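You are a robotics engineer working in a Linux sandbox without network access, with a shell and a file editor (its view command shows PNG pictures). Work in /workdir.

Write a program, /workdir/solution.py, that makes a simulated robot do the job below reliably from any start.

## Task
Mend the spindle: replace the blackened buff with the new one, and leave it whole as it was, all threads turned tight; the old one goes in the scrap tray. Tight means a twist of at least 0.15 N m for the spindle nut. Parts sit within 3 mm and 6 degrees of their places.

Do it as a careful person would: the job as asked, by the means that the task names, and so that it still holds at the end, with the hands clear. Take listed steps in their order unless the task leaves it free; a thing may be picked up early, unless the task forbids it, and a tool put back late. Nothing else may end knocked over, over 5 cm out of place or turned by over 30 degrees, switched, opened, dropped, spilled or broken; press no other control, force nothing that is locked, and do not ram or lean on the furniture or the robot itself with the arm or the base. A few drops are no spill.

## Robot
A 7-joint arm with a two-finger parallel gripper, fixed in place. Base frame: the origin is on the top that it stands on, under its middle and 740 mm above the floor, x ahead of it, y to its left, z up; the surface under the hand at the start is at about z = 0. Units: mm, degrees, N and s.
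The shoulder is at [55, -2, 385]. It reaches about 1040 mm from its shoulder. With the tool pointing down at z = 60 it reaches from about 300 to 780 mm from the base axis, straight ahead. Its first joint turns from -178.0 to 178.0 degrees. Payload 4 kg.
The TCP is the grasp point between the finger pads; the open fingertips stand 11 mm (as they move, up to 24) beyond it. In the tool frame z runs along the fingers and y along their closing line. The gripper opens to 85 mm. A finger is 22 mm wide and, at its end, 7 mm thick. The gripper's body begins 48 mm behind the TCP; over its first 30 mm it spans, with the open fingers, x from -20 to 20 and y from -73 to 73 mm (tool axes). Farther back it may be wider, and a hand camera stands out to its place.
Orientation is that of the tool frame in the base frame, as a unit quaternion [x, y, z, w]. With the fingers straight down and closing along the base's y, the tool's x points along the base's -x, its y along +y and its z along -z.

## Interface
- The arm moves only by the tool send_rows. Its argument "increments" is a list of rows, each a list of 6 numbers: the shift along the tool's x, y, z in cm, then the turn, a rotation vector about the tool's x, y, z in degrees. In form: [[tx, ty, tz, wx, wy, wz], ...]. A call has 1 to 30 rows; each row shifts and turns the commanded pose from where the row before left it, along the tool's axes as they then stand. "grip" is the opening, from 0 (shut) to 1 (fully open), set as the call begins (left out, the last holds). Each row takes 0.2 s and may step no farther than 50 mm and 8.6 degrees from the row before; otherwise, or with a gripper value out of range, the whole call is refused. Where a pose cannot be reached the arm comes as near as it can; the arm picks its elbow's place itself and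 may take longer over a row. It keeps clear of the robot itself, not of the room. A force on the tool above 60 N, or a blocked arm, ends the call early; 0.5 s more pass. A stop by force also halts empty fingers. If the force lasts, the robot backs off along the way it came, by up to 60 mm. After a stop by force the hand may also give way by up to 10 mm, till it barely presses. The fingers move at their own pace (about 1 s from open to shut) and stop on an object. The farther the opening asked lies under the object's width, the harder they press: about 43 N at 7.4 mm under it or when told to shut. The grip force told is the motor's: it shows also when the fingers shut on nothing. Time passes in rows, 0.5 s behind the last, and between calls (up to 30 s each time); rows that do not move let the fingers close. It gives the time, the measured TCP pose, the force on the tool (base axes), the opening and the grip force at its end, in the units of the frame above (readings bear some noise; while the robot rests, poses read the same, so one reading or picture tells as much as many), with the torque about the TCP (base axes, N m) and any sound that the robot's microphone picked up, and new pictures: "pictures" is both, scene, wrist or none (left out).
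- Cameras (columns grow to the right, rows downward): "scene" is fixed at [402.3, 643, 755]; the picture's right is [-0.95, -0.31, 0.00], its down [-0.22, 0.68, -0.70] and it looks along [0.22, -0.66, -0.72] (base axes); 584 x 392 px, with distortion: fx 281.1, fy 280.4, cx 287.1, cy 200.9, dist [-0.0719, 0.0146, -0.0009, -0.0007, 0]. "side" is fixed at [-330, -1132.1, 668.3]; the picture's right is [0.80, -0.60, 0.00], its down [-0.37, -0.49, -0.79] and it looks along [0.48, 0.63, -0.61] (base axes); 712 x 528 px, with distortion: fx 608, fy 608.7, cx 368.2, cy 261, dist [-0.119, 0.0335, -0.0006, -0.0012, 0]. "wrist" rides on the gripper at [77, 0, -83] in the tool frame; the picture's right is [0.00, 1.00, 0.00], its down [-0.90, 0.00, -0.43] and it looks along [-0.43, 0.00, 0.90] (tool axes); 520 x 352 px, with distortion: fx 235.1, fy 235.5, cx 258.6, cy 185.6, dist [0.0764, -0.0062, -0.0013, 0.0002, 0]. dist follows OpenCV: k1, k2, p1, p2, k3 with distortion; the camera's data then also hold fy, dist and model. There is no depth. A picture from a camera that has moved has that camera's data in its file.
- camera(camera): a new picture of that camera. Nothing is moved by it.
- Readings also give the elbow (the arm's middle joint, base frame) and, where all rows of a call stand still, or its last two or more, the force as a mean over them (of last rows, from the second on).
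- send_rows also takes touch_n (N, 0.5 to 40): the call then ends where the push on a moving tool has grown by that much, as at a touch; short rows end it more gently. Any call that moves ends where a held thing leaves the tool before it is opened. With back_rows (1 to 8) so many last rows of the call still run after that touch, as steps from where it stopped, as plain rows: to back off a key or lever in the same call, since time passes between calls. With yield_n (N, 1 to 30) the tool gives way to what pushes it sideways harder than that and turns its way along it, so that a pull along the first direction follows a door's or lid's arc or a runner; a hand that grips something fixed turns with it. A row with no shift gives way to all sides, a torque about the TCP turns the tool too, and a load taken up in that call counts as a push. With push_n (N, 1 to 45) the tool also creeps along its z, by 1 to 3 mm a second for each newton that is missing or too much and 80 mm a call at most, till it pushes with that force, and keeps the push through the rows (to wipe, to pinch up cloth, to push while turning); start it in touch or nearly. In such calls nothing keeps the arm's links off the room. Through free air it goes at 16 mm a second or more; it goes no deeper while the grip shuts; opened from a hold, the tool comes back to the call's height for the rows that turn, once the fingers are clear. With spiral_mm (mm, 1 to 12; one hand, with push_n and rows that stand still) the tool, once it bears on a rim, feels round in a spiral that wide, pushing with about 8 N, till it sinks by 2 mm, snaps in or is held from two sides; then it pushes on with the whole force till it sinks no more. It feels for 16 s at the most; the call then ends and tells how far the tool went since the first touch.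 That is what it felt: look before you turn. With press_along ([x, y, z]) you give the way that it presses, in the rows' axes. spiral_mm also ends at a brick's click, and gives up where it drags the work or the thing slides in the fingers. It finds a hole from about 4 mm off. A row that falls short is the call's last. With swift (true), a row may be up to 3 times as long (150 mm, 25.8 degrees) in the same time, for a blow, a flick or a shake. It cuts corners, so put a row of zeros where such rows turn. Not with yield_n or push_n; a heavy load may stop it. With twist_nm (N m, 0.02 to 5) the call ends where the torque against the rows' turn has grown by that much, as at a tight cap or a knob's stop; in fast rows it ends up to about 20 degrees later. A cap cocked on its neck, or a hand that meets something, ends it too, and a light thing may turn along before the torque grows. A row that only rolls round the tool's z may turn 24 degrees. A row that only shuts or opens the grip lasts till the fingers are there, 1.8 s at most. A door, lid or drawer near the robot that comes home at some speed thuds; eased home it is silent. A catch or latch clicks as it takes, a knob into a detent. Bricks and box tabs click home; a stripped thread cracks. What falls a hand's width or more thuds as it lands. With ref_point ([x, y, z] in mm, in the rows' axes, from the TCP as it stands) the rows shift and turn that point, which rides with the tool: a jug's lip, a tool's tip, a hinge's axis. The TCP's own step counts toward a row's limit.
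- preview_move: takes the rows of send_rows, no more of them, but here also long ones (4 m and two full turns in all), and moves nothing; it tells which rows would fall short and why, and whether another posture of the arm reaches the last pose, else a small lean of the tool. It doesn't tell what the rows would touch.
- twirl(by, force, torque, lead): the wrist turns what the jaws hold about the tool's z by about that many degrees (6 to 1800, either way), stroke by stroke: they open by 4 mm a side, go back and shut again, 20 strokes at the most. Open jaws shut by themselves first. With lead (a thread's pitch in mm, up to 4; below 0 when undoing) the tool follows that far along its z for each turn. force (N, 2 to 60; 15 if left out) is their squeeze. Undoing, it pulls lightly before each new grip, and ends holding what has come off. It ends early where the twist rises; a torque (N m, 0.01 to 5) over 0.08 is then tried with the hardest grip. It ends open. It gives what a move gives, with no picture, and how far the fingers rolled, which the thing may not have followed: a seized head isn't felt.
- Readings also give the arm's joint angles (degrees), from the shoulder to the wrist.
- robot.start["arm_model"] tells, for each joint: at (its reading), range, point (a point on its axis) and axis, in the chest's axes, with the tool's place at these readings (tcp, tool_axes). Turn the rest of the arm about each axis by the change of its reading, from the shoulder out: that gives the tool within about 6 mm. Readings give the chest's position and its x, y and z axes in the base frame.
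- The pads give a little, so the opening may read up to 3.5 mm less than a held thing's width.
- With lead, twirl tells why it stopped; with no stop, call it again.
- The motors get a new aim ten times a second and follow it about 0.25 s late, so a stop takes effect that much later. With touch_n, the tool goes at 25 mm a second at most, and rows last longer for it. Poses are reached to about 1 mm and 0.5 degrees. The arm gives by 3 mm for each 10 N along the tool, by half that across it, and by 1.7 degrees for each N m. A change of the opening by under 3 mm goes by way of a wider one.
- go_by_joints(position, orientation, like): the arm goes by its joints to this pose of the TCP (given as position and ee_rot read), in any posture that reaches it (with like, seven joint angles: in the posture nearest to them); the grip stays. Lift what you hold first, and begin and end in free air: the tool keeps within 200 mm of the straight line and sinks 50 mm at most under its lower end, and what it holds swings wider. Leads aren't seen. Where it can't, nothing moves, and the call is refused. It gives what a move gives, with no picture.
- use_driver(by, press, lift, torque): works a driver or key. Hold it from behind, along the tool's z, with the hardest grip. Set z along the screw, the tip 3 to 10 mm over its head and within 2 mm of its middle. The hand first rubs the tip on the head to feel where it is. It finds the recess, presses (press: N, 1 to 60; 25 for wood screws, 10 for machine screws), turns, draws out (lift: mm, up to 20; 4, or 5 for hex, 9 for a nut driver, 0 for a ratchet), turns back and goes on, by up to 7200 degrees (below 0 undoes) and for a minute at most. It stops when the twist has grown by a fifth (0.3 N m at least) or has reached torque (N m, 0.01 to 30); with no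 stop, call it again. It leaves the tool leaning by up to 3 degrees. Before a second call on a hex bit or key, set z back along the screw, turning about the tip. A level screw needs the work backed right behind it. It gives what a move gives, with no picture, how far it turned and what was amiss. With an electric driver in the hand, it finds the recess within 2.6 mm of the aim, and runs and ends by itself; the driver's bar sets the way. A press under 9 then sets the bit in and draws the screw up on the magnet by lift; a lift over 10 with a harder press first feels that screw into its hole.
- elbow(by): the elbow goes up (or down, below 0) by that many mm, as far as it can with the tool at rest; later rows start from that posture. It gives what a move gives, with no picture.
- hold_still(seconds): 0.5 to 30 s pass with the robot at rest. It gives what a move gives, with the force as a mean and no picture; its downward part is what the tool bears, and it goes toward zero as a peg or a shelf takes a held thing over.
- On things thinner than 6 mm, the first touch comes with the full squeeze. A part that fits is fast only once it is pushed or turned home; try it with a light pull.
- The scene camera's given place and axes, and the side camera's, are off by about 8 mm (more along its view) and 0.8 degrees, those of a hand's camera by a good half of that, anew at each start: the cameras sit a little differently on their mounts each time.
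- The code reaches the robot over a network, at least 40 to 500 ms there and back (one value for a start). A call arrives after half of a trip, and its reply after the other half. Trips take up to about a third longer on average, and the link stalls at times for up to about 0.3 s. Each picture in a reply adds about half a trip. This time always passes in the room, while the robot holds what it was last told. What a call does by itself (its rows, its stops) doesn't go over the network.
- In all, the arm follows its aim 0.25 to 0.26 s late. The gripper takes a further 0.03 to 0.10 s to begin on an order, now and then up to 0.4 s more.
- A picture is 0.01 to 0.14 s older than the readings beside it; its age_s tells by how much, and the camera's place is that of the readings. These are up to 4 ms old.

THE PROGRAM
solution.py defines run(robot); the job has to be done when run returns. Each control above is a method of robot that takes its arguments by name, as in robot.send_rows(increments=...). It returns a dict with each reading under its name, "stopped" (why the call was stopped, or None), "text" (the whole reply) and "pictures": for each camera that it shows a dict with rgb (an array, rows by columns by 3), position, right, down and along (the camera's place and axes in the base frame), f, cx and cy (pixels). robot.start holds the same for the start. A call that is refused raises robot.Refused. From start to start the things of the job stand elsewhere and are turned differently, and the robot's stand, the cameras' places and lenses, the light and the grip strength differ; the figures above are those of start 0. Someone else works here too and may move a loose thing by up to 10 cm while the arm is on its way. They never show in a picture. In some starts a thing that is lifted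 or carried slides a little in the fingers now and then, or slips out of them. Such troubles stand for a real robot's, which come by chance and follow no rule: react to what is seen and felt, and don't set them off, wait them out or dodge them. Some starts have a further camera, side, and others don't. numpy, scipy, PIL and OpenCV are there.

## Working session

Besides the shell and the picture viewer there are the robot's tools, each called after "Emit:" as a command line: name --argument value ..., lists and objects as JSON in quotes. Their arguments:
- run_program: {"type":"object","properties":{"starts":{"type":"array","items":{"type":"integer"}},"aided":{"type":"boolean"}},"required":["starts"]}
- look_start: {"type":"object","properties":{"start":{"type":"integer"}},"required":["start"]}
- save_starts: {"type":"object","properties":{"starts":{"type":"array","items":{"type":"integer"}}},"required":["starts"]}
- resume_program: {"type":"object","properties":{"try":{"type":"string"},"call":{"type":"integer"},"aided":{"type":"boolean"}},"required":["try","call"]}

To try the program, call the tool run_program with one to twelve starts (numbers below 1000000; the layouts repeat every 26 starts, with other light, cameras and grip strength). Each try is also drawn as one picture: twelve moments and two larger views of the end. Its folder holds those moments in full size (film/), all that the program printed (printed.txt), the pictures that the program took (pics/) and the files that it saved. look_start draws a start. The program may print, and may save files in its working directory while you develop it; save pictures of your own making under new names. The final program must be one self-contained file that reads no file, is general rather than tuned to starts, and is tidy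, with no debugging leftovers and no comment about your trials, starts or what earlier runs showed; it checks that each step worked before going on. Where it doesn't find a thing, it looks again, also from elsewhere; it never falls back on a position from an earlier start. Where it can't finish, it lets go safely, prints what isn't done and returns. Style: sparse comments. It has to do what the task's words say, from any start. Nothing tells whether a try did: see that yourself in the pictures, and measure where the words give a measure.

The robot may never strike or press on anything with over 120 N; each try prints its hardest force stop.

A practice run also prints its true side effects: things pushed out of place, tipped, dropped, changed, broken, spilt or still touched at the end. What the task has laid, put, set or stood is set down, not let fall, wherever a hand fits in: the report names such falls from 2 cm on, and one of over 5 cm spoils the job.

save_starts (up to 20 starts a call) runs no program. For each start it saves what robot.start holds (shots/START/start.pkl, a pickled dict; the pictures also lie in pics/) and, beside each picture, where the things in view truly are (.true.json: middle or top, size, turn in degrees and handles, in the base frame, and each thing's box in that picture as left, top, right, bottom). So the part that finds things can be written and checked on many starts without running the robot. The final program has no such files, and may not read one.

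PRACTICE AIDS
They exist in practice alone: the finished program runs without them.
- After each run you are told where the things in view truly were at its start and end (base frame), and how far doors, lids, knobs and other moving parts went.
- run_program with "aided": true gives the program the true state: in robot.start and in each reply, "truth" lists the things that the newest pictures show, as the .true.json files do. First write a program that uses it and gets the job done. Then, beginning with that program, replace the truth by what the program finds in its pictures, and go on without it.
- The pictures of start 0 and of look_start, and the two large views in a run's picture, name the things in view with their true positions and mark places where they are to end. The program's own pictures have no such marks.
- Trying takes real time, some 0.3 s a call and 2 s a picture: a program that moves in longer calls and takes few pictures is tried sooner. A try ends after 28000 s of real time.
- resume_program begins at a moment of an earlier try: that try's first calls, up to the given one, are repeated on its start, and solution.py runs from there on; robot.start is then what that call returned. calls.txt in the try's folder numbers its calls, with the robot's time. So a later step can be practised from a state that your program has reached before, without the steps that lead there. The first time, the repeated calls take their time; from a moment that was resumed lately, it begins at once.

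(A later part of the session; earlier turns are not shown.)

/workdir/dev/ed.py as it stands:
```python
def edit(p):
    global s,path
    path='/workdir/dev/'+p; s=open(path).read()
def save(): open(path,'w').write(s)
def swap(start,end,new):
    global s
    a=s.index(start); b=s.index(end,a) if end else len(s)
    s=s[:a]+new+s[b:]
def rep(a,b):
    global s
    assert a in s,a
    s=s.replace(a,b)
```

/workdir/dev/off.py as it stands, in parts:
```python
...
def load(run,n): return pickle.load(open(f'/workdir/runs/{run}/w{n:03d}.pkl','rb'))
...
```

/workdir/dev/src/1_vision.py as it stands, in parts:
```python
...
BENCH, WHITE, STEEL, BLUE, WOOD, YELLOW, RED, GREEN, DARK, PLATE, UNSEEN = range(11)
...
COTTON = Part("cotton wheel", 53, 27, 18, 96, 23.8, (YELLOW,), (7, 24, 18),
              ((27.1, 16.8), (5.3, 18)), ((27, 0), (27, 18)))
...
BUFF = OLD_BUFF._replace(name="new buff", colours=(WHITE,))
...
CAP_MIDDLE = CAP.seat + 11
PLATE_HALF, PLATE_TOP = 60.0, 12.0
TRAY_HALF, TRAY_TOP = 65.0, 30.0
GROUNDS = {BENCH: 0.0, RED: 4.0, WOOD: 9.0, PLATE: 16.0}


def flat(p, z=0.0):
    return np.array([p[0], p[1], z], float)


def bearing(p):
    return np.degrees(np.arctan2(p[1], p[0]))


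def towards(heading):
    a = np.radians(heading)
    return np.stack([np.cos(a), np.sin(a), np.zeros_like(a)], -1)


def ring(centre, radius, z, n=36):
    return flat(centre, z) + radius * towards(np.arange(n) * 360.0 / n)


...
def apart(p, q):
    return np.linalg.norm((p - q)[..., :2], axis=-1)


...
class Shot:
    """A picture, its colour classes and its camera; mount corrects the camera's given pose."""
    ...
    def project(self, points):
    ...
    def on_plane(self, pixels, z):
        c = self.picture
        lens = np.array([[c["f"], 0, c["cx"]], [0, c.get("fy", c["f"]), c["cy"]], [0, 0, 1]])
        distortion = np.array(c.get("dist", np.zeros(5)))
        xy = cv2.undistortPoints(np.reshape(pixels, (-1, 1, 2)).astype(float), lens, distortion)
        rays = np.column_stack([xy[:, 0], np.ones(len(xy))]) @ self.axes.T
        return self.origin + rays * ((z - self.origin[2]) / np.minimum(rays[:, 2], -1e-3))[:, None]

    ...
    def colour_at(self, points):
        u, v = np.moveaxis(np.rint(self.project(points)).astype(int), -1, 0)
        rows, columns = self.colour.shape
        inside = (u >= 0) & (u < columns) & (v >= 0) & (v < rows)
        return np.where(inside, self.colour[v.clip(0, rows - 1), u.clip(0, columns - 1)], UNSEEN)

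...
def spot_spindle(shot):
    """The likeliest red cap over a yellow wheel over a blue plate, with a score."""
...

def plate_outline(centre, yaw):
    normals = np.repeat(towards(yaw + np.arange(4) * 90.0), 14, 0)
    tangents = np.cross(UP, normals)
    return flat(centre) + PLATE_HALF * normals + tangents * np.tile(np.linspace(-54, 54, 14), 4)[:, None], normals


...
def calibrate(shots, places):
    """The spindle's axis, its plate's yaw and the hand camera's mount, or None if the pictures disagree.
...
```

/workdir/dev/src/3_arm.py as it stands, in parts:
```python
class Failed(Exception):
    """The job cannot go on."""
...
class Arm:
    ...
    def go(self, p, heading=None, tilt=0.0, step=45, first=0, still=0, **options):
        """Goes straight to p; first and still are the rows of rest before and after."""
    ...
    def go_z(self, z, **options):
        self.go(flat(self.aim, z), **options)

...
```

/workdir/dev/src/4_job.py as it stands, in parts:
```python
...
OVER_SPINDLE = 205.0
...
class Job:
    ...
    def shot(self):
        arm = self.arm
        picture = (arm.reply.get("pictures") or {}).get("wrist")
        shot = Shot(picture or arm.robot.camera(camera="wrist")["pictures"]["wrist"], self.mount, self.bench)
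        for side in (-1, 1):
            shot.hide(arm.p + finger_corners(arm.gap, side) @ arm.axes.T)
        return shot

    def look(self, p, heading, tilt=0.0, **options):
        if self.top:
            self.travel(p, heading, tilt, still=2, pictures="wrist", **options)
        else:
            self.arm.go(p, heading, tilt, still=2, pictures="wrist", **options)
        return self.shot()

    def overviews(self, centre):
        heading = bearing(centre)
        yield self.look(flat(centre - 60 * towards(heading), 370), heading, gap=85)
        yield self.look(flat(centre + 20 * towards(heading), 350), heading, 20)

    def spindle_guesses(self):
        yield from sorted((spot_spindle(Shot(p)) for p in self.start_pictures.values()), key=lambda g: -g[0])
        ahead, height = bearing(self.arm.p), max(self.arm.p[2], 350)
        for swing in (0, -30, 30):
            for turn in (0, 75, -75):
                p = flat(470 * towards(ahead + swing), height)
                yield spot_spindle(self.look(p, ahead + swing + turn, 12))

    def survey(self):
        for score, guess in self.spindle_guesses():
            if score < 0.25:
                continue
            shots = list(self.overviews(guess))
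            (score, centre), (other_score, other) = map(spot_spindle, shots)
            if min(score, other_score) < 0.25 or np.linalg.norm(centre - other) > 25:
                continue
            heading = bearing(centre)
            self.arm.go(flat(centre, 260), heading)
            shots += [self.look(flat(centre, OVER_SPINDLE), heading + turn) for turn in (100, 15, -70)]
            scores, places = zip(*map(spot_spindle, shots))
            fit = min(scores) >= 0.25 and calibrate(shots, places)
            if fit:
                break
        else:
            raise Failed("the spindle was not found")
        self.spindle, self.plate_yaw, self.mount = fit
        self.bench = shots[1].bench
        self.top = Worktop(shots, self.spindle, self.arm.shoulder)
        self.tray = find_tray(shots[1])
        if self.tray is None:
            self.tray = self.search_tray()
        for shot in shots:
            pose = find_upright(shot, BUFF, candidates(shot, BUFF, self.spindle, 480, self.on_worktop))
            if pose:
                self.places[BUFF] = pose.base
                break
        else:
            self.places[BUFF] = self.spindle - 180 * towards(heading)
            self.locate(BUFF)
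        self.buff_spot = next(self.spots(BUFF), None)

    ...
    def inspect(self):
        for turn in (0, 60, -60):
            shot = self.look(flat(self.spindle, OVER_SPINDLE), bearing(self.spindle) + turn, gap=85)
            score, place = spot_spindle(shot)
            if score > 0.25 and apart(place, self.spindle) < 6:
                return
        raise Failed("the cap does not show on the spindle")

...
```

View /workdir/runs/033_start1018/film.png

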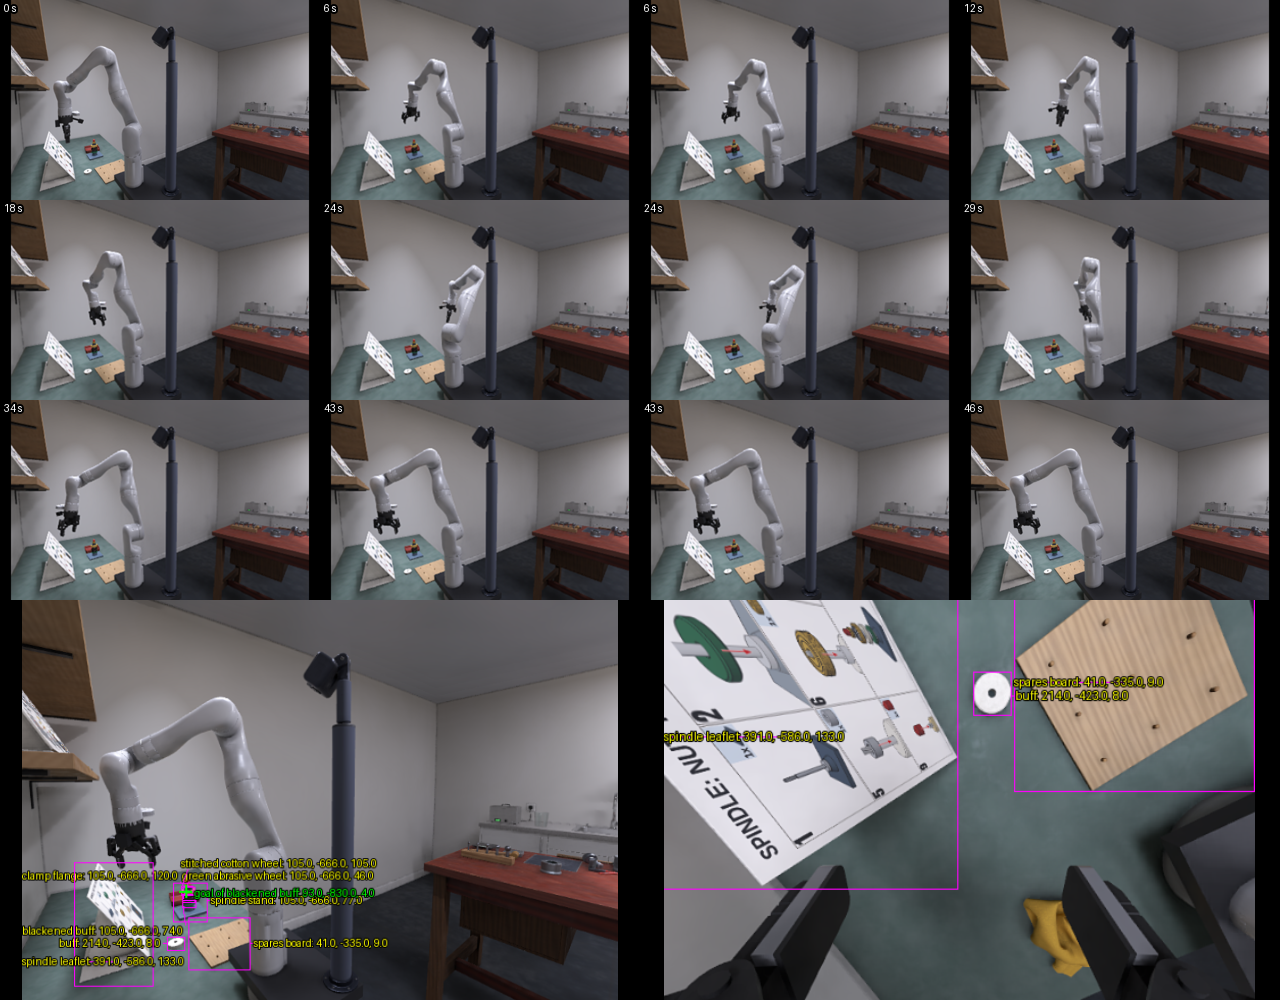

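```bash
cd /workdir; cat > dev/t1018.py <<'E'
exec(open('/workdir/dev/off.py').read())
import json
PAL=np.uint8([(60,90,70),(255,255,255),(0,255,255),(0,0,255),(160,100,40),(255,255,0),(255,0,0),(0,255,0),(40,0,40),(120,120,255),(255,0,255)])
def pic(f):
    d=json.load(open(f[:-4]+'.json')); d={k:(np.array(v) if isinstance(v,list) else v) for k,v in d.items()}
    d['rgb']=cv2.imread(f)[...,::-1].copy(); return d
if __name__=='__main__':
    tiles=[]
    for f in sorted(glob.glob('/workdir/runs/033_start1018/pics/*.png')):
        d=pic(f)
        if 'f' not in d: print(d.keys())
        sh=Shot(d); print(f[-14:],sh.bench,spot_spindle(sh),sh.project(np.array([105,-666,154.])))
        if 'wrist' in f: tiles.append(np.hstack([d['rgb'],PAL[sh.colour]]))
    cv2.imwrite('/tmp/a.png',np.vstack(tiles[:3])[...,::-1])
E
python3 dev/t1018.py
```

```text
/000_scene.png [-0.11 -0.03] (np.float64(0.8611111111111112), array([ 135.74, -580.37,    0.  ])) [164.46 268.15]
s/000_side.png [-0.14  0.01] (0.0, None) [413.24 250.64]
/000_wrist.png [-0.14 -0.  ] (0.0, None) [-171.97 -247.29]
/001_wrist.png [-0.14  0.  ] (0.0, None) [308.08   0.11]
/002_wrist.png [-0.15  0.  ] (np.float64(0.7777777777777778), array([ 105.75, -669.94,    0.  ])) [297.89 152.33]
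/004_wrist.png [-0.15  0.  ] (0.0, None) [307.32 -19.42]
/005_wrist.png [-0.15  0.  ] (0.0, None) [429.11 172.07]
/007_wrist.png [-0.15  0.  ] (0.0, None) [94.65 87.07]
/009_wrist.png [-0.15  0.  ] (0.0, None) [-25.89  42.05]
/010_wrist.png [-0.15  0.  ] (0.0, None) [ 325.42 -201.02]
/012_wrist.png [-0.15  0.  ] (0.0, None) [115.03 343.66]
/014_wrist.png [-0.14 -0.  ] (0.0, None) [618.77  91.81]
/016_wrist.png [-0.14 -0.  ] (np.float64(0.007716049382716049), array([ 181.04, -620.13,    0.  ])) [380.01 398.24]
/017_wrist.png [-0.14 -0.  ] (0.0, None) [ 276.95 -219.44]
```

```bash
cd /workdir; cat > /tmp/v.py <<'E'
__name__='x'
exec(open('/workdir/dev/t1018.py').read())
tiles=[]
for k in ('001','002','005','007'):
    d=pic(f'/workdir/runs/033_start1018/pics/{k}_wrist.png'); sh=Shot(d)
    print(k,d['position'],d['along'],d['right'])
    tiles.append(np.hstack([d['rgb'],PAL[sh.colour]]))
cv2.imwrite('/tmp/a.png',np.vstack(tiles)[...,::-1])
E
python3 /tmp/v.py
```

```text
001 [ 139.1 -596.9  452.5] [-0.1   0.42 -0.9 ] [-0.97 -0.23  0.  ]
002 [ 150.  -642.8  454.4] [-0.02  0.1  -1.  ] [-0.97 -0.23 -0.  ]
005 [ 164.9 -458.7  448. ] [-0.23  0.01 -0.97] [-0.03 -1.    0.  ]
007 [  55.9 -484.8  447.2] [ 0.21  0.11 -0.97] [-0.47  0.88  0.  ]
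```

View /tmp/a.png

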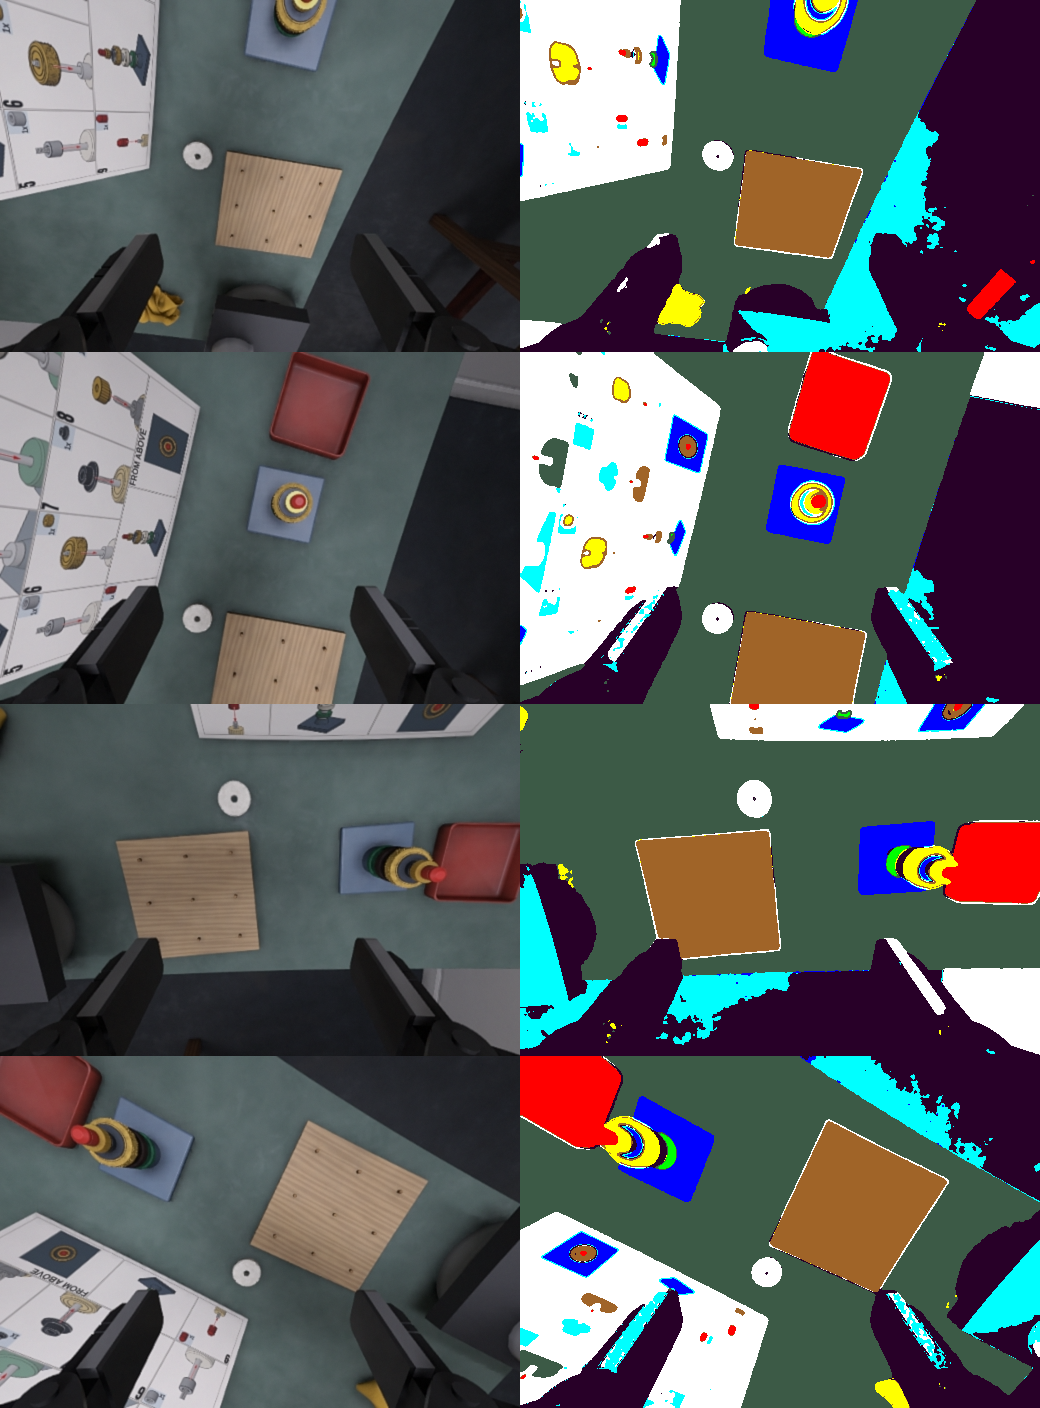

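```bash
cd /workdir; python3 - <<'E'
import json
d=json.load(open('shots/1018/pics/000_scene.true.json'))
for t in (d if isinstance(d,list) else d.get('things',d)):
    print(str(t)[:170])
E
cat dev/ed.py; cat dev/build.sh; grep -n "spot_spindle" dev/src/*.py; sed -n 295,316p dev/src/4_job.py
```

```text
{'name': 'spindle stand', 'centre': [105.0, -666.0, 77.0], 'size': [120.0, 120.0, 155.0], 'yaw': -88.0, 'tilt': 0, 'foot_top_z': [0.0, 155.0], 'box': [148, 277, 181, 315]
{'name': 'green abrasive wheel', 'centre': [105.0, -666.0, 46.0], 'size': [52.0, 52.0, 12.0], 'yaw': -88.0, 'tilt': 0, 'foot_top_z': [40.0, 52.0], 'box': [157, 294, 170, 
{'name': 'buff', 'centre': [214.0, -423.0, 8.0], 'size': [52.0, 52.0, 16.0], 'yaw': 91.0, 'tilt': 0, 'foot_top_z': [0.0, 16.0], 'box': [142, 330, 159, 343]}
{'name': 'stitched cotton wheel', 'centre': [105.0, -666.0, 105.0], 'size': [52.0, 52.0, 18.0], 'yaw': -88.0, 'tilt': 0, 'foot_top_z': [96.0, 114.0], 'box': [156, 281, 16
{'name': 'clamp flange', 'centre': [105.0, -666.0, 120.0], 'size': [39.0, 39.0, 12.0], 'yaw': -88.0, 'tilt': 0, 'foot_top_z': [114.0, 126.0], 'box': [158, 280, 167, 286]}
{'name': 'spindle nut', 'centre': [105.0, -666.0, 134.0], 'size': [27.0, 27.0, 15.0], 'yaw': -88.0, 'tilt': 0, 'foot_top_z': [127.0, 142.0]}
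{'name': 'tip cap', 'centre': [105.0, -666.0, 153.0], 'size': [18.0, 18.0, 20.0], 'yaw': -88.0, 'tilt': 0, 'foot_top_z': [143.0, 163.0]}
{'name': 'blackened buff', 'centre': [105.0, -666.0, 74.0], 'size': [52.0, 52.0, 16.0], 'yaw': -88.0, 'tilt': 0, 'foot_top_z': [66.0, 82.0], 'box': [157, 288, 169, 296]}
{'name': 'worn tray', 'top': [93.0, -830.0, 4.0], 'size': [124.0, 124.0], 'yaw': -94.0}
{'name': 'spindle leaflet', 'centre': [391.0, -586.0, 133.0], 'size': [420.0, 193.0, 265.0], 'yaw': -92.0, 'tilt': 0, 'foot_top_z': [0.0, 265.0], 'box': [51, 257, 128, 37
{'name': 'spares board', 'centre': [41.0, -335.0, 9.0], 'size': [230.0, 230.0, 17.0], 'yaw': -87.0, 'tilt': 0, 'foot_top_z': [0.0, 17.0], 'box': [163, 311, 223, 362]}
{'name': 'polishing cloth', 'centre': [286.0, -4.0, 17.0], 'corners': [[211.0, 47.0, 10.0], [199.0, -17.0, 10.0], [338.0, -89.0, 5.0], [337.0, 93.0, 1.0]], 'top_z': 56.0,
def edit(p):
    global s,path
    path='/workdir/dev/'+p; s=open(path).read()
def save(): open(path,'w').write(s)
def swap(start,end,new):
    global s
    a=s.index(start); b=s.index(end,a) if end else len(s)
    s=s[:a]+new+s[b:]
def rep(a,b):
    global s
    assert a in s,a
    s=s.replace(a,b)
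#!/bin/bash
# build.sh final | build.sh [INJECT [LAST]]
cd /workdir/dev; cat src/*.py > /workdir/solution.py
[ "$1" = final ] || sed "s/^INJECT = False; LAST = 99/INJECT = ${1:-False}; LAST = ${2:-99}/" wrap.py >> /workdir/solution.py
python3 -c "exec(open('/workdir/solution.py').read())" && wc -l /workdir/solution.py
dev/src/1_vision.py:194:def spot_spindle(shot):
dev/src/4_job.py:65:        yield from sorted((spot_spindle(Shot(p)) for p in self.start_pictures.values()), key=lambda g: -g[0])
dev/src/4_job.py:70:                yield spot_spindle(self.look(p, ahead + swing + turn, 12))
dev/src/4_job.py:77:            (score, centre), (other_score, other) = map(spot_spindle, shots)
dev/src/4_job.py:83:            scores, places = zip(*map(spot_spindle, shots))
dev/src/4_job.py:615:            score, place = spot_spindle(shot)
                          key=lambda way: righting(part, way.axis @ axes)[1])
            askew, width = np.degrees(np.arcsin(abs(pose.axis @ axes[:, 1]))), part.width
            if part is FLANGE and lean(pose) > 15:
                width = 2 * part.radius
            elif askew > 45:
                askew, width = 90 - askew, part.height
            if askew > 20:
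                continue
            ready = lean(pose) == 0 and tilt == self.work_heading(part)[1]
            for shift in (0, 4, -4):
                p = grip_point(part, seen_as, heading, tilt, width) + shift * towards(heading)
                room, fingers = self.room(p, axes), p + finger_points(width + 12) @ axes.T
                finger_room = self.finger_room(part, fingers) if room > 3 else -9
                if finger_room > -1:
                    landing = np.vstack([ring(tip, 3, self.places[part][2] + 3, 6) for tip in fingers])
                    cost = (2 * askew + 0.6 * righting(part, seen_as.axis @ axes)[1] + 3 * abs(shift)
                            + (not ready) * (14 + 0.15 * abs(tilt)) + 0.1 * abs(turn - ASIDE * (tilt > 20))
                            + max(30 - room, 0) + 10 * max(4 - finger_room, 0)
                            + 100 * clutter[shot.pixels(landing)].mean())
                    options.append((cost, Grip(seen_as, p, heading, tilt, width, ready)))
                if finger_room > 4:
                    break
```

```bash
cd /workdir; cat > /tmp/v.py <<'E'
__name__='x'
exec(open('/workdir/dev/t1018.py').read())
tiles=[]
for k in ('000_scene','000_side'):
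    d=pic(f'/workdir/runs/033_start1018/pics/{k}.png'); sh=Shot(d)
    u,v=np.rint(sh.project(np.array([105,-666,80.]))).astype(int)
    print(k,d['position'],sh.project(np.array([135.7,-580,154.])),sh.project(np.array([105,-666,154.])))
    tiles.append(cv2.resize(np.hstack([x[v-40:v+40,u-50:u+50] for x in (d['rgb'],PAL[sh.colour])]),None,fx=5,fy=5,interpolation=cv2.INTER_NEAREST))
cv2.imwrite('/tmp/a.png',np.vstack(tiles)[...,::-1])
E
python3 /tmp/v.py
```

```text
000_scene [393.5 641.8 601.4] [162.14 274.98] [164.46 268.15]
000_side [-83.3 -62.3 812.9] [372.95 283.45] [413.24 250.64]
```

View /tmp/a.png

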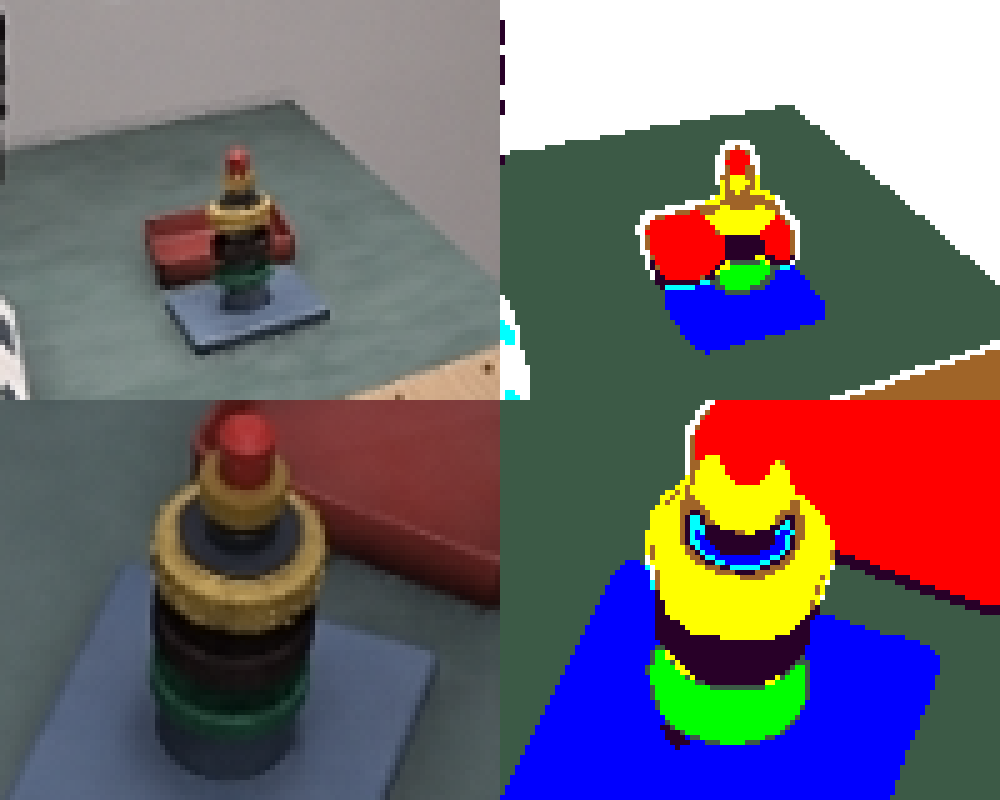

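```bash
cd /workdir; cat > /tmp/e.py <<'E'
exec(open('/workdir/dev/ed.py').read())
edit('src/1_vision.py')
swap('def spot_spindle(shot):','def plate_outline',
'''def likeliest_spindle(shot, caps):
    """Among these places of the cap, the one with most of a yellow wheel and a blue plate below, with its score."""
    places = caps[(apart(caps, 0) > 250) & (apart(caps, 0) < 850)] * [1, 1, 0]
    if not len(places):
        return Sighting(0.0, None)
    wheel = np.isin(shot.colour_at(places[:, None] + ring((0, 0), 23, COTTON.seat + 15)), (YELLOW, WOOD)).mean(1)
    plate = (shot.colour_at(places[:, None] + ring((0, 0), 50, PLATE_TOP)) == BLUE).mean(1)
    return Sighting((wheel * plate).max(), places[(wheel * plate).argmax()])


def spot_spindle(shot):
    """The spindle, by a red patch of the cap's size."""
    _, _, stats, middles = cv2.connectedComponentsWithStats((shot.colour == RED).astype(np.uint8))
    caps = shot.on_plane(middles, CAP_MIDDLE)
    size = np.sqrt(stats[:, cv2.CC_STAT_AREA]) * np.linalg.norm(caps - shot.origin, axis=1) / shot.picture["f"]
    return likeliest_spindle(shot, caps[(size > 10) & (size < 32)])


def guess_spindle(shot):
    """The spindle, roughly, by any red: seen from aside, the cap may stand against the tray."""
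    pixels = np.argwhere(shot.colour == RED)[:, ::-1]
    if not len(pixels):
        return Sighting(0.0, None)
    return likeliest_spindle(shot, shot.on_plane(pixels[::1 + len(pixels) // 8000], CAP_MIDDLE))


''')
rep('''GROUNDS = {BENCH: 0.0, RED: 4.0, WOOD: 9.0, PLATE: 16.0}
''','''GROUNDS = {BENCH: 0.0, RED: 4.0, WOOD: 9.0, PLATE: 16.0}
Sighting = namedtuple("Sighting", "score place")
SEEN = 0.25
''')
save()
edit('src/4_job.py')
swap('    def overviews(self, centre):','        self.bench = shots[1].bench',
'''    def overviews(self, centre):
        heading, reach = bearing(centre), min(apart(centre, 0), 720)
        yield self.look(flat((reach - 60) * towards(heading), 370), heading, gap=85)
        yield self.look(flat((reach + 20) * towards(heading), 350), heading, 20)

    def spindle_guesses(self):
        yield from sorted((guess_spindle(Shot(p)) for p in self.start_pictures.values()), key=lambda g: -g.score)
        ahead, height = bearing(self.arm.p), max(self.arm.p[2], 350)
        for reach, swing, turn in product((470, 620), (0, -30, 30), (0, 75, -75)):
            yield guess_spindle(self.look(flat(reach * towards(ahead + swing), height), ahead + swing + turn, 12))

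    def find_spindle(self):
        """Five pictures of the spindle and their calibration; each guess is followed to where the spindle shows."""
        for guess in self.spindle_guesses():
            for _ in range(3):
                if guess.score < SEEN:
                    break
                shots = list(self.overviews(guess.place))
                (score, centre), (other_score, other) = map(spot_spindle, shots)
                if min(score, other_score) >= SEEN and apart(centre, other) < 25 and apart(centre, guess.place) < 60:
                    heading = bearing(centre)
                    self.arm.go(flat(centre, 260), heading)
                    shots += [self.look(flat(centre, OVER_SPINDLE), heading + turn) for turn in (100, 15, -70)]
                    scores, places = zip(*map(spot_spindle, shots))
                    fit = min(scores) >= SEEN and calibrate(shots, places)
                    if fit:
                        return shots, fit
                    self.arm.go_z(350)
                guess = max(map(guess_spindle, shots), key=lambda g: g.score)
        raise Failed("the spindle was not found")

    def survey(self):
        shots, (self.spindle, self.plate_yaw, self.mount) = self.find_spindle()
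''')
rep("self.places[BUFF] = self.spindle - 180 * towards(heading)","self.places[BUFF] = self.spindle - 180 * towards(bearing(self.spindle))")
rep("if score > 0.25 and apart(place, self.spindle) < 6:","if score >= SEEN and apart(place, self.spindle) < 6:")
save()
E
python3 /tmp/e.py; cat > dev/t_guess.py <<'E'
exec(open('/workdir/dev/off.py').read())
import json,os
rows=[]
for f in sorted(glob.glob('/workdir/shots/*/start.pkl'),key=lambda f:int(f.split('/')[-2])):
    n=int(f.split('/')[-2]); st=pickle.load(open(f,'rb'))
    tr=None
    for g in glob.glob(os.path.dirname(f)+'/pics/*.true.json'):
        d=json.load(open(g))
        for t in (d if isinstance(d,list) else d.get('things',d)):
            if t['name']=='spindle stand': tr=np.array(t['centre'])
    out=[]
    for k,p in st['pictures'].items():
        sh=Shot(p); t0=time.time(); g=guess_spindle(sh); dt=time.time()-t0; s=spot_spindle(sh)
        e=lambda g: apart(g.place,tr) if g.place is not None and tr is not None else -1
        out.append((g.score,k,e(g),s.score,e(s),dt))
    out.sort(reverse=True)
    rows.append((n,apart(tr,0) if tr is not None else -1,out))
for n,r,out in rows:
    best=out[0]
    flag=best[0]<0.25 or best[2]>60 or any(o[0]>=0.25 and o[2]>130 for o in out)
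    if flag: print(n,round(r),[f'{o[1]} {o[0]:.2f}/{o[2]:.0f} (blob {o[3]:.2f}/{o[4]:.0f})' for o in out])
print(len(rows),'radius',min(r[1] for r in rows),max(r[1] for r in rows),'best err pct',np.percentile([r[2][0][2] for r in rows],[50,90,100]),'dt',max(o[5] for r in rows for o in r[2]))
E
python3 dev/t_guess.py; cat > /tmp/v.py <<'E'
__name__='x'
exec(open('/workdir/dev/t1018.py').read())
for f in sorted(glob.glob('/workdir/runs/033_start1018/pics/*.png')):
    sh=Shot(pic(f)); print(f[-14:],guess_spindle(sh),spot_spindle(sh))
E
python3 /tmp/v.py
```

```text
1018 674 ['scene 0.89/90 (blob 0.86/91)', 'side 0.83/7 (blob 0.00/309)', 'wrist 0.00/259 (blob 0.00/-1)']
87 radius 508.0039369926182 674.2262231625228 best err pct [11.28 27.79 90.45] dt 0.04542994499206543
/000_scene.png Sighting(score=np.float64(0.8611111111111112), place=array([ 129.65, -590.05,    0.  ])) Sighting(score=np.float64(0.8611111111111112), place=array([ 135.74, -580.37,    0.  ]))
s/000_side.png Sighting(score=np.float64(0.8333333333333334), place=array([ 110.77, -662.65,    0.  ])) Sighting(score=np.float64(0.0), place=array([ 301.48, -427.51,    0.  ]))
/000_wrist.png Sighting(score=np.float64(0.0015432098765432098), place=array([ 310.94, -508.39,    0.  ])) Sighting(score=0.0, place=None)
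/001_wrist.png Sighting(score=np.float64(0.0023148148148148147), place=array([ 310.63, -505.01,    0.  ])) Sighting(score=np.float64(0.0), place=array([ 310.59, -501.48,    0.  ]))
/002_wrist.png Sighting(score=np.float64(0.8055555555555556), place=array([ 105.03, -671.51,    0.  ])) Sighting(score=np.float64(0.7777777777777778), place=array([ 105.75, -669.94,    0.  ]))
/004_wrist.png Sighting(score=np.float64(0.0030864197530864196), place=array([ 339.3 , -537.81,    0.  ])) Sighting(score=np.float64(0.0), place=array([ 307.24, -484.76,    0.  ]))
/005_wrist.png Sighting(score=np.float64(0.7654320987654321), place=array([ 109.76, -672.05,    0.  ])) Sighting(score=np.float64(0.0), place=array([ 280.63, -645.39,    0.  ]))
/007_wrist.png Sighting(score=np.float64(0.7901234567901234), place=array([ 100.09, -675.7 ,    0.  ])) Sighting(score=np.float64(0.0), place=array([ 260.05, -449.08,    0.  ]))
/009_wrist.png Sighting(score=np.float64(0.009259259259259259), place=array([  45.2 , -641.16,    0.  ])) Sighting(score=0.0, place=None)
/010_wrist.png Sighting(score=0.0, place=None) Sighting(score=0.0, place=None)
/012_wrist.png Sighting(score=np.float64(0.0), place=array([ -45.07, -684.57,    0.  ])) Sighting(score=0.0, place=None)
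/014_wrist.png Sighting(score=np.float64(0.004629629629629629), place=array([ 346.41, -529.71,    0.  ])) Sighting(score=0.0, place=None)
/016_wrist.png Sighting(score=np.float64(0.023148148148148147), place=array([ 179.22, -615.21,    0.  ])) Sighting(score=np.float64(0.007716049382716049), place=array([ 181.04, -620.13,    0.  ]))
/017_wrist.png Sighting(score=np.float64(0.004629629629629629), place=array([ 327.5 , -532.18,    0.  ])) Sighting(score=0.0, place=None)
```

```bash
cd /workdir; cat > /tmp/e.py <<'E'
exec(open('/workdir/dev/ed.py').read())
edit('src/4_job.py')
rep('''        for reach, swing, turn in product((470, 620), (0, -30, 30), (0, 75, -75)):
            yield guess_spindle(self.look(flat(reach * towards(ahead + swing), height), ahead + swing + turn, 12))
''','''        for swing, turn in product((0, -30, 30), (0, 75, -75)):
            yield guess_spindle(self.look(flat(470 * towards(ahead + swing), height), ahead + swing + turn, 12))
''')
save()
E
python3 /tmp/e.py; cat dev/wrap.py; dev/build.sh False 1; cat >> solution.py <<'E'

_guesses = Job.spindle_guesses
def _off(self):
    rng = np.random.default_rng(int(abs(self.arm.p[0] * 1000 + self.arm.reply["joint angles"][0] * 777)))
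    mode = rng.integers(3)
    print("MODE", mode)
    if mode == 0:
        self.start_pictures = {}
    for i, g in enumerate(_guesses(self)):
        if i == 0 and mode and g.place is not None:
            d = rng.uniform(100, 150) * towards(rng.uniform(0, 360))
            print("OFF", d.round())
            g = Sighting(g.score, g.place + d)
        print("guess", i, round(float(g.score), 2), None if g.place is None else g.place.round())
        yield g
Job.spindle_guesses = _off
E
```

```text
# ---- development wrapper ----
import pickle as _pk, traceback as _tb, sys as _sys
np.set_printoptions(precision=1, suppress=True, linewidth=200)
_log = None
_N = {'cap':'tip cap','nut':'spindle nut','flange':'clamp flange','cotton wheel':'stitched cotton wheel','spacer':'wheel spacer','new buff':'buff','blackened buff':'blackened buff'}
def L(*a):
    print(*a, file=_log, flush=True)
class _Spy:
    def __init__(s, r):
        s.r = r; s.start = r.start; s.Refused = r.Refused; s.n = 0; s.T = {}; s.rel = None; s.done = set(); s.rng = np.random.default_rng(int(abs(r.start['pictures']['wrist']['rgb'].astype(int).sum())))
    def __getattr__(s, name):
        f = getattr(s.r, name)
        def call(**k):
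            o = None; a = _job.arm
            if INJECT and name == 'send_rows' and a.held and 'grip' not in k and not {'push_n', 'twist_nm'} & set(k) and _phase not in s.done and k.get('touch_n') != 3:
                rows = k['increments']
                for i, row in enumerate(rows):
                    if any(row) and np.abs(row[:3]).max() > 0.25 and s.rng.random() < 0.07:
                        s.done.add(_phase); L('INJECT', a.held.name, i, len(rows))
                        if i: f(increments=rows[:i])
                        f(increments=rows[i:i + 2], grip=min(1, (a.width + 8) / 85))
                        o = dict(f(increments=[[0.0] * 6], grip=(a.width - 10) / 85)); o['stopped'] = 'row 1: the held thing left the tool (injected)'
                        break
            if o is None: o = f(**k)
            s.n += 1
            fr = _sys._getframe(1); who = []
            while fr and len(who) < 9:
                n = fr.f_code.co_name
                if n not in ('send', 'inner', '<lambda>', 'carry', 'run', '_run', '<listcomp>', '<genexpr>') and fr.f_globals is globals(): who.append(n)
                fr = fr.f_back
            opt = {a: (round(b * 85) if a == 'grip' else b) for a, b in k.items() if a not in ('increments', 'pictures', 'press_along')}
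            if 'position' in o:
                h, t = angles(Rotation.from_quat(o['ee_rot']).as_matrix())
                L(s.n, o['clock'], '/'.join(who[::-1]), len(k.get('increments', [])), opt or '', np.array(o['position']), f'h{h:.0f} t{t:.0f}', 'F', np.array(o.get('mean force', o['force'])), 'Mz', o['ft_torque'][2], 'g', o['finger_gap'],
                  'q', np.round(o['joint angles']).astype(int)[[2, 4, 5, 6]], (o['stopped'] or '').partition(': ')[2][:34], o.get('heard', ''), [v for a, v in o.items() if 'out of reach' in a] or '')
            else: L(s.n, name, o.get('text', '')[:200] if name != 'camera' else '')
            a = _job.arm; hn = a.held and _N[a.held.name]
            for t in o.get('truth') or []:
                c = t.get('centre') or t.get('top')
                if t['name'] == 'wheel spacer' and 57 < c[2] < 61 and _job.spindle is not None and np.hypot(*(np.array(c) - _job.spindle)[:2]) < 4 and t.get('tilt') == 0: continue
                old = s.T.get(t['name']); new = (c, t.get('tilt'))
                if t['name'] == hn and 'position' in o:
                    rel = (np.array(c) - o['position']) @ Rotation.from_quat(o['ee_rot']).as_matrix()
                    if s.rel is None or s.rel[0] != hn: s.rel = (hn, rel); L('      HELD', hn, rel, t.get('tilt'))
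                    elif np.abs(rel - s.rel[1]).max() > 1.9: L('      SLID', hn, rel, rel - s.rel[1], c, t.get('tilt')); s.rel = (hn, rel)
                    s.T[t['name']] = ([0, 0, -999], 0); continue
                if old is None or np.abs(np.array(old[0]) - new[0]).max() > 1.5 or abs((old[1] or 0) - (new[1] or 0)) > 1:
                    L('      TRUE' if old is None or old[0][2] == -999 else '      MOVED', t['name'], *new); s.T[t['name']] = new
            if not hn: s.rel = None
            if (o.get('pictures') or {}).get('wrist'):
                d = dict(o['pictures']['wrist']); a = _job.arm
                if 'position' in o: d.update(p=np.array(o['position']), R=Rotation.from_quat(o['ee_rot']).as_matrix(), gap=o['finger_gap'])
                else: d.update(p=a.p, R=a.axes, gap=a.gap)
                d.update(truth={t['name']: t for t in o.get('truth') or []}, mount=_job.mount, bench=_job.bench, held=a.held and a.held.name, grasp=_job.grasp and tuple(_job.grasp), spindle=_job.spindle, who=who, part=_phase and _phase[0], state=dict(plate_yaw=_job.plate_yaw, tray=_job.tray and tuple(_job.tray), places={q.name: v for q, v in _job.places.items()}, mounted={q.name: v for q, v in _job.mounted.items()}))
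                _pk.dump(d, open(f'w{s.n:03d}.pkl', 'wb'))
            return o
        return call
def _short(v):
    if isinstance(v, Part): return v.name
    if isinstance(v, (float, np.floating)): return f'{v:.2f}'
    if isinstance(v, np.ndarray): return np.array2string(v, precision=2)
    if isinstance(v, (tuple, list)): return '(' + ' '.join(_short(x) for x in v) + ')'
    return str(v) if v is None or isinstance(v, (bool, int, str, np.bool_)) else '.'
def _trace(ns, name):
    f = ns[name] if isinstance(ns, dict) else getattr(ns, name)
    def inner(*a, **k):
        r = f(*a, **k); L('    #', name, _short([x for x in a if isinstance(x, Part)]), '->', _short(r)); return r
    ns.__setitem__(name, inner) if isinstance(ns, dict) else setattr(ns, name, inner)
for _n in ('calibrate', 'find_upright', 'find_tumbled', 'find_tray', 'spot_spindle', 'find_fallen', 'fit_plate'):
    if _n in globals(): _trace(globals(), _n)
for _n in ('pick', 'tighten', 'feel_on_spindle', 'set_down', 'slide_on'):
    if hasattr(Job, _n): _trace(Job, _n)
INJECT = False; LAST = 99
_phase = None
_carry = Job.carry
def _c(self, part, deliver):
    global _phase
    _phase = (part.name, deliver.__name__); L('STEP', *_phase)
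    try: _carry(self, part, deliver)
    except Failed as e:
        L('FAILED', e)
        if not INJECT or deliver.__name__ == 'put_on': raise
        print('dev: failed', e); self.withdraw()
Job.carry = _c
_steps = Job.steps
def _drill(self, part):
    spy = self.arm.robot; rng = spy.rng; first = [True]
    def dropit(part):
        if not first: return self.park(part)
        first.clear(); a = self.arm
        h = bearing(self.spindle); d = towards(rng.uniform(0, 360)); r = rng.uniform(10, 110)
        self.travel(flat(self.spindle + (r - 40) * d, OVER_SPINDLE), h, righting(part, self.grasp.axis)[0])
        rows = [[*((20 if rng.random() < .5 else 35) * d @ a.aim_axes / 10), 0, 0, 0]] * 2
        a.send(rows); L('INJECT', part.name, round(r))
        a.held = None; a.send(rows[:1], a.width + 8); a.held = part
        raise Mishap(part.name)
    if part.name in _lost: return
    try: _carry(self, part, dropit)
    except Failed as e:
        L('FAILED', e); print('dev: failed', e); _lost.add(part.name); self.withdraw()
_lost = set()
def _mysteps(self):
    if LAST > 0: return list(_steps(self))[:LAST]
    def one(p):
        global _phase
        _phase = (p.name, 'drill'); L('STEP', *_phase); _drill(self, p)
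    return list(_steps(self))[:6] + [('drill', lambda p=p: one(p)) for p in ([FLANGE, FLANGE, FLANGE, CAP] * 2 if LAST == -50 else ([NUT, CAP, SPACER, FLANGE, NUT, CAP, SPACER, COTTON] * 4)[:-LAST])]
def _logged(f):
    def g():
        try: f()
        except Exception: L(_tb.format_exc()); raise
    return g
Job.steps = lambda self: [(n, _logged(f)) for n, f in _mysteps(self)]
_init = Job.__init__
def _i(self, robot):
    global _job
    _job = self; _init(self, robot)
Job.__init__ = _i
_run = run
def run(robot):
    global _log
    _log = open('log.txt', 'w')
    try: _run(_Spy(robot))
    except Exception:
        L(_tb.format_exc()); print(_tb.format_exc()[-600:])
1524 /workdir/solution.py
```

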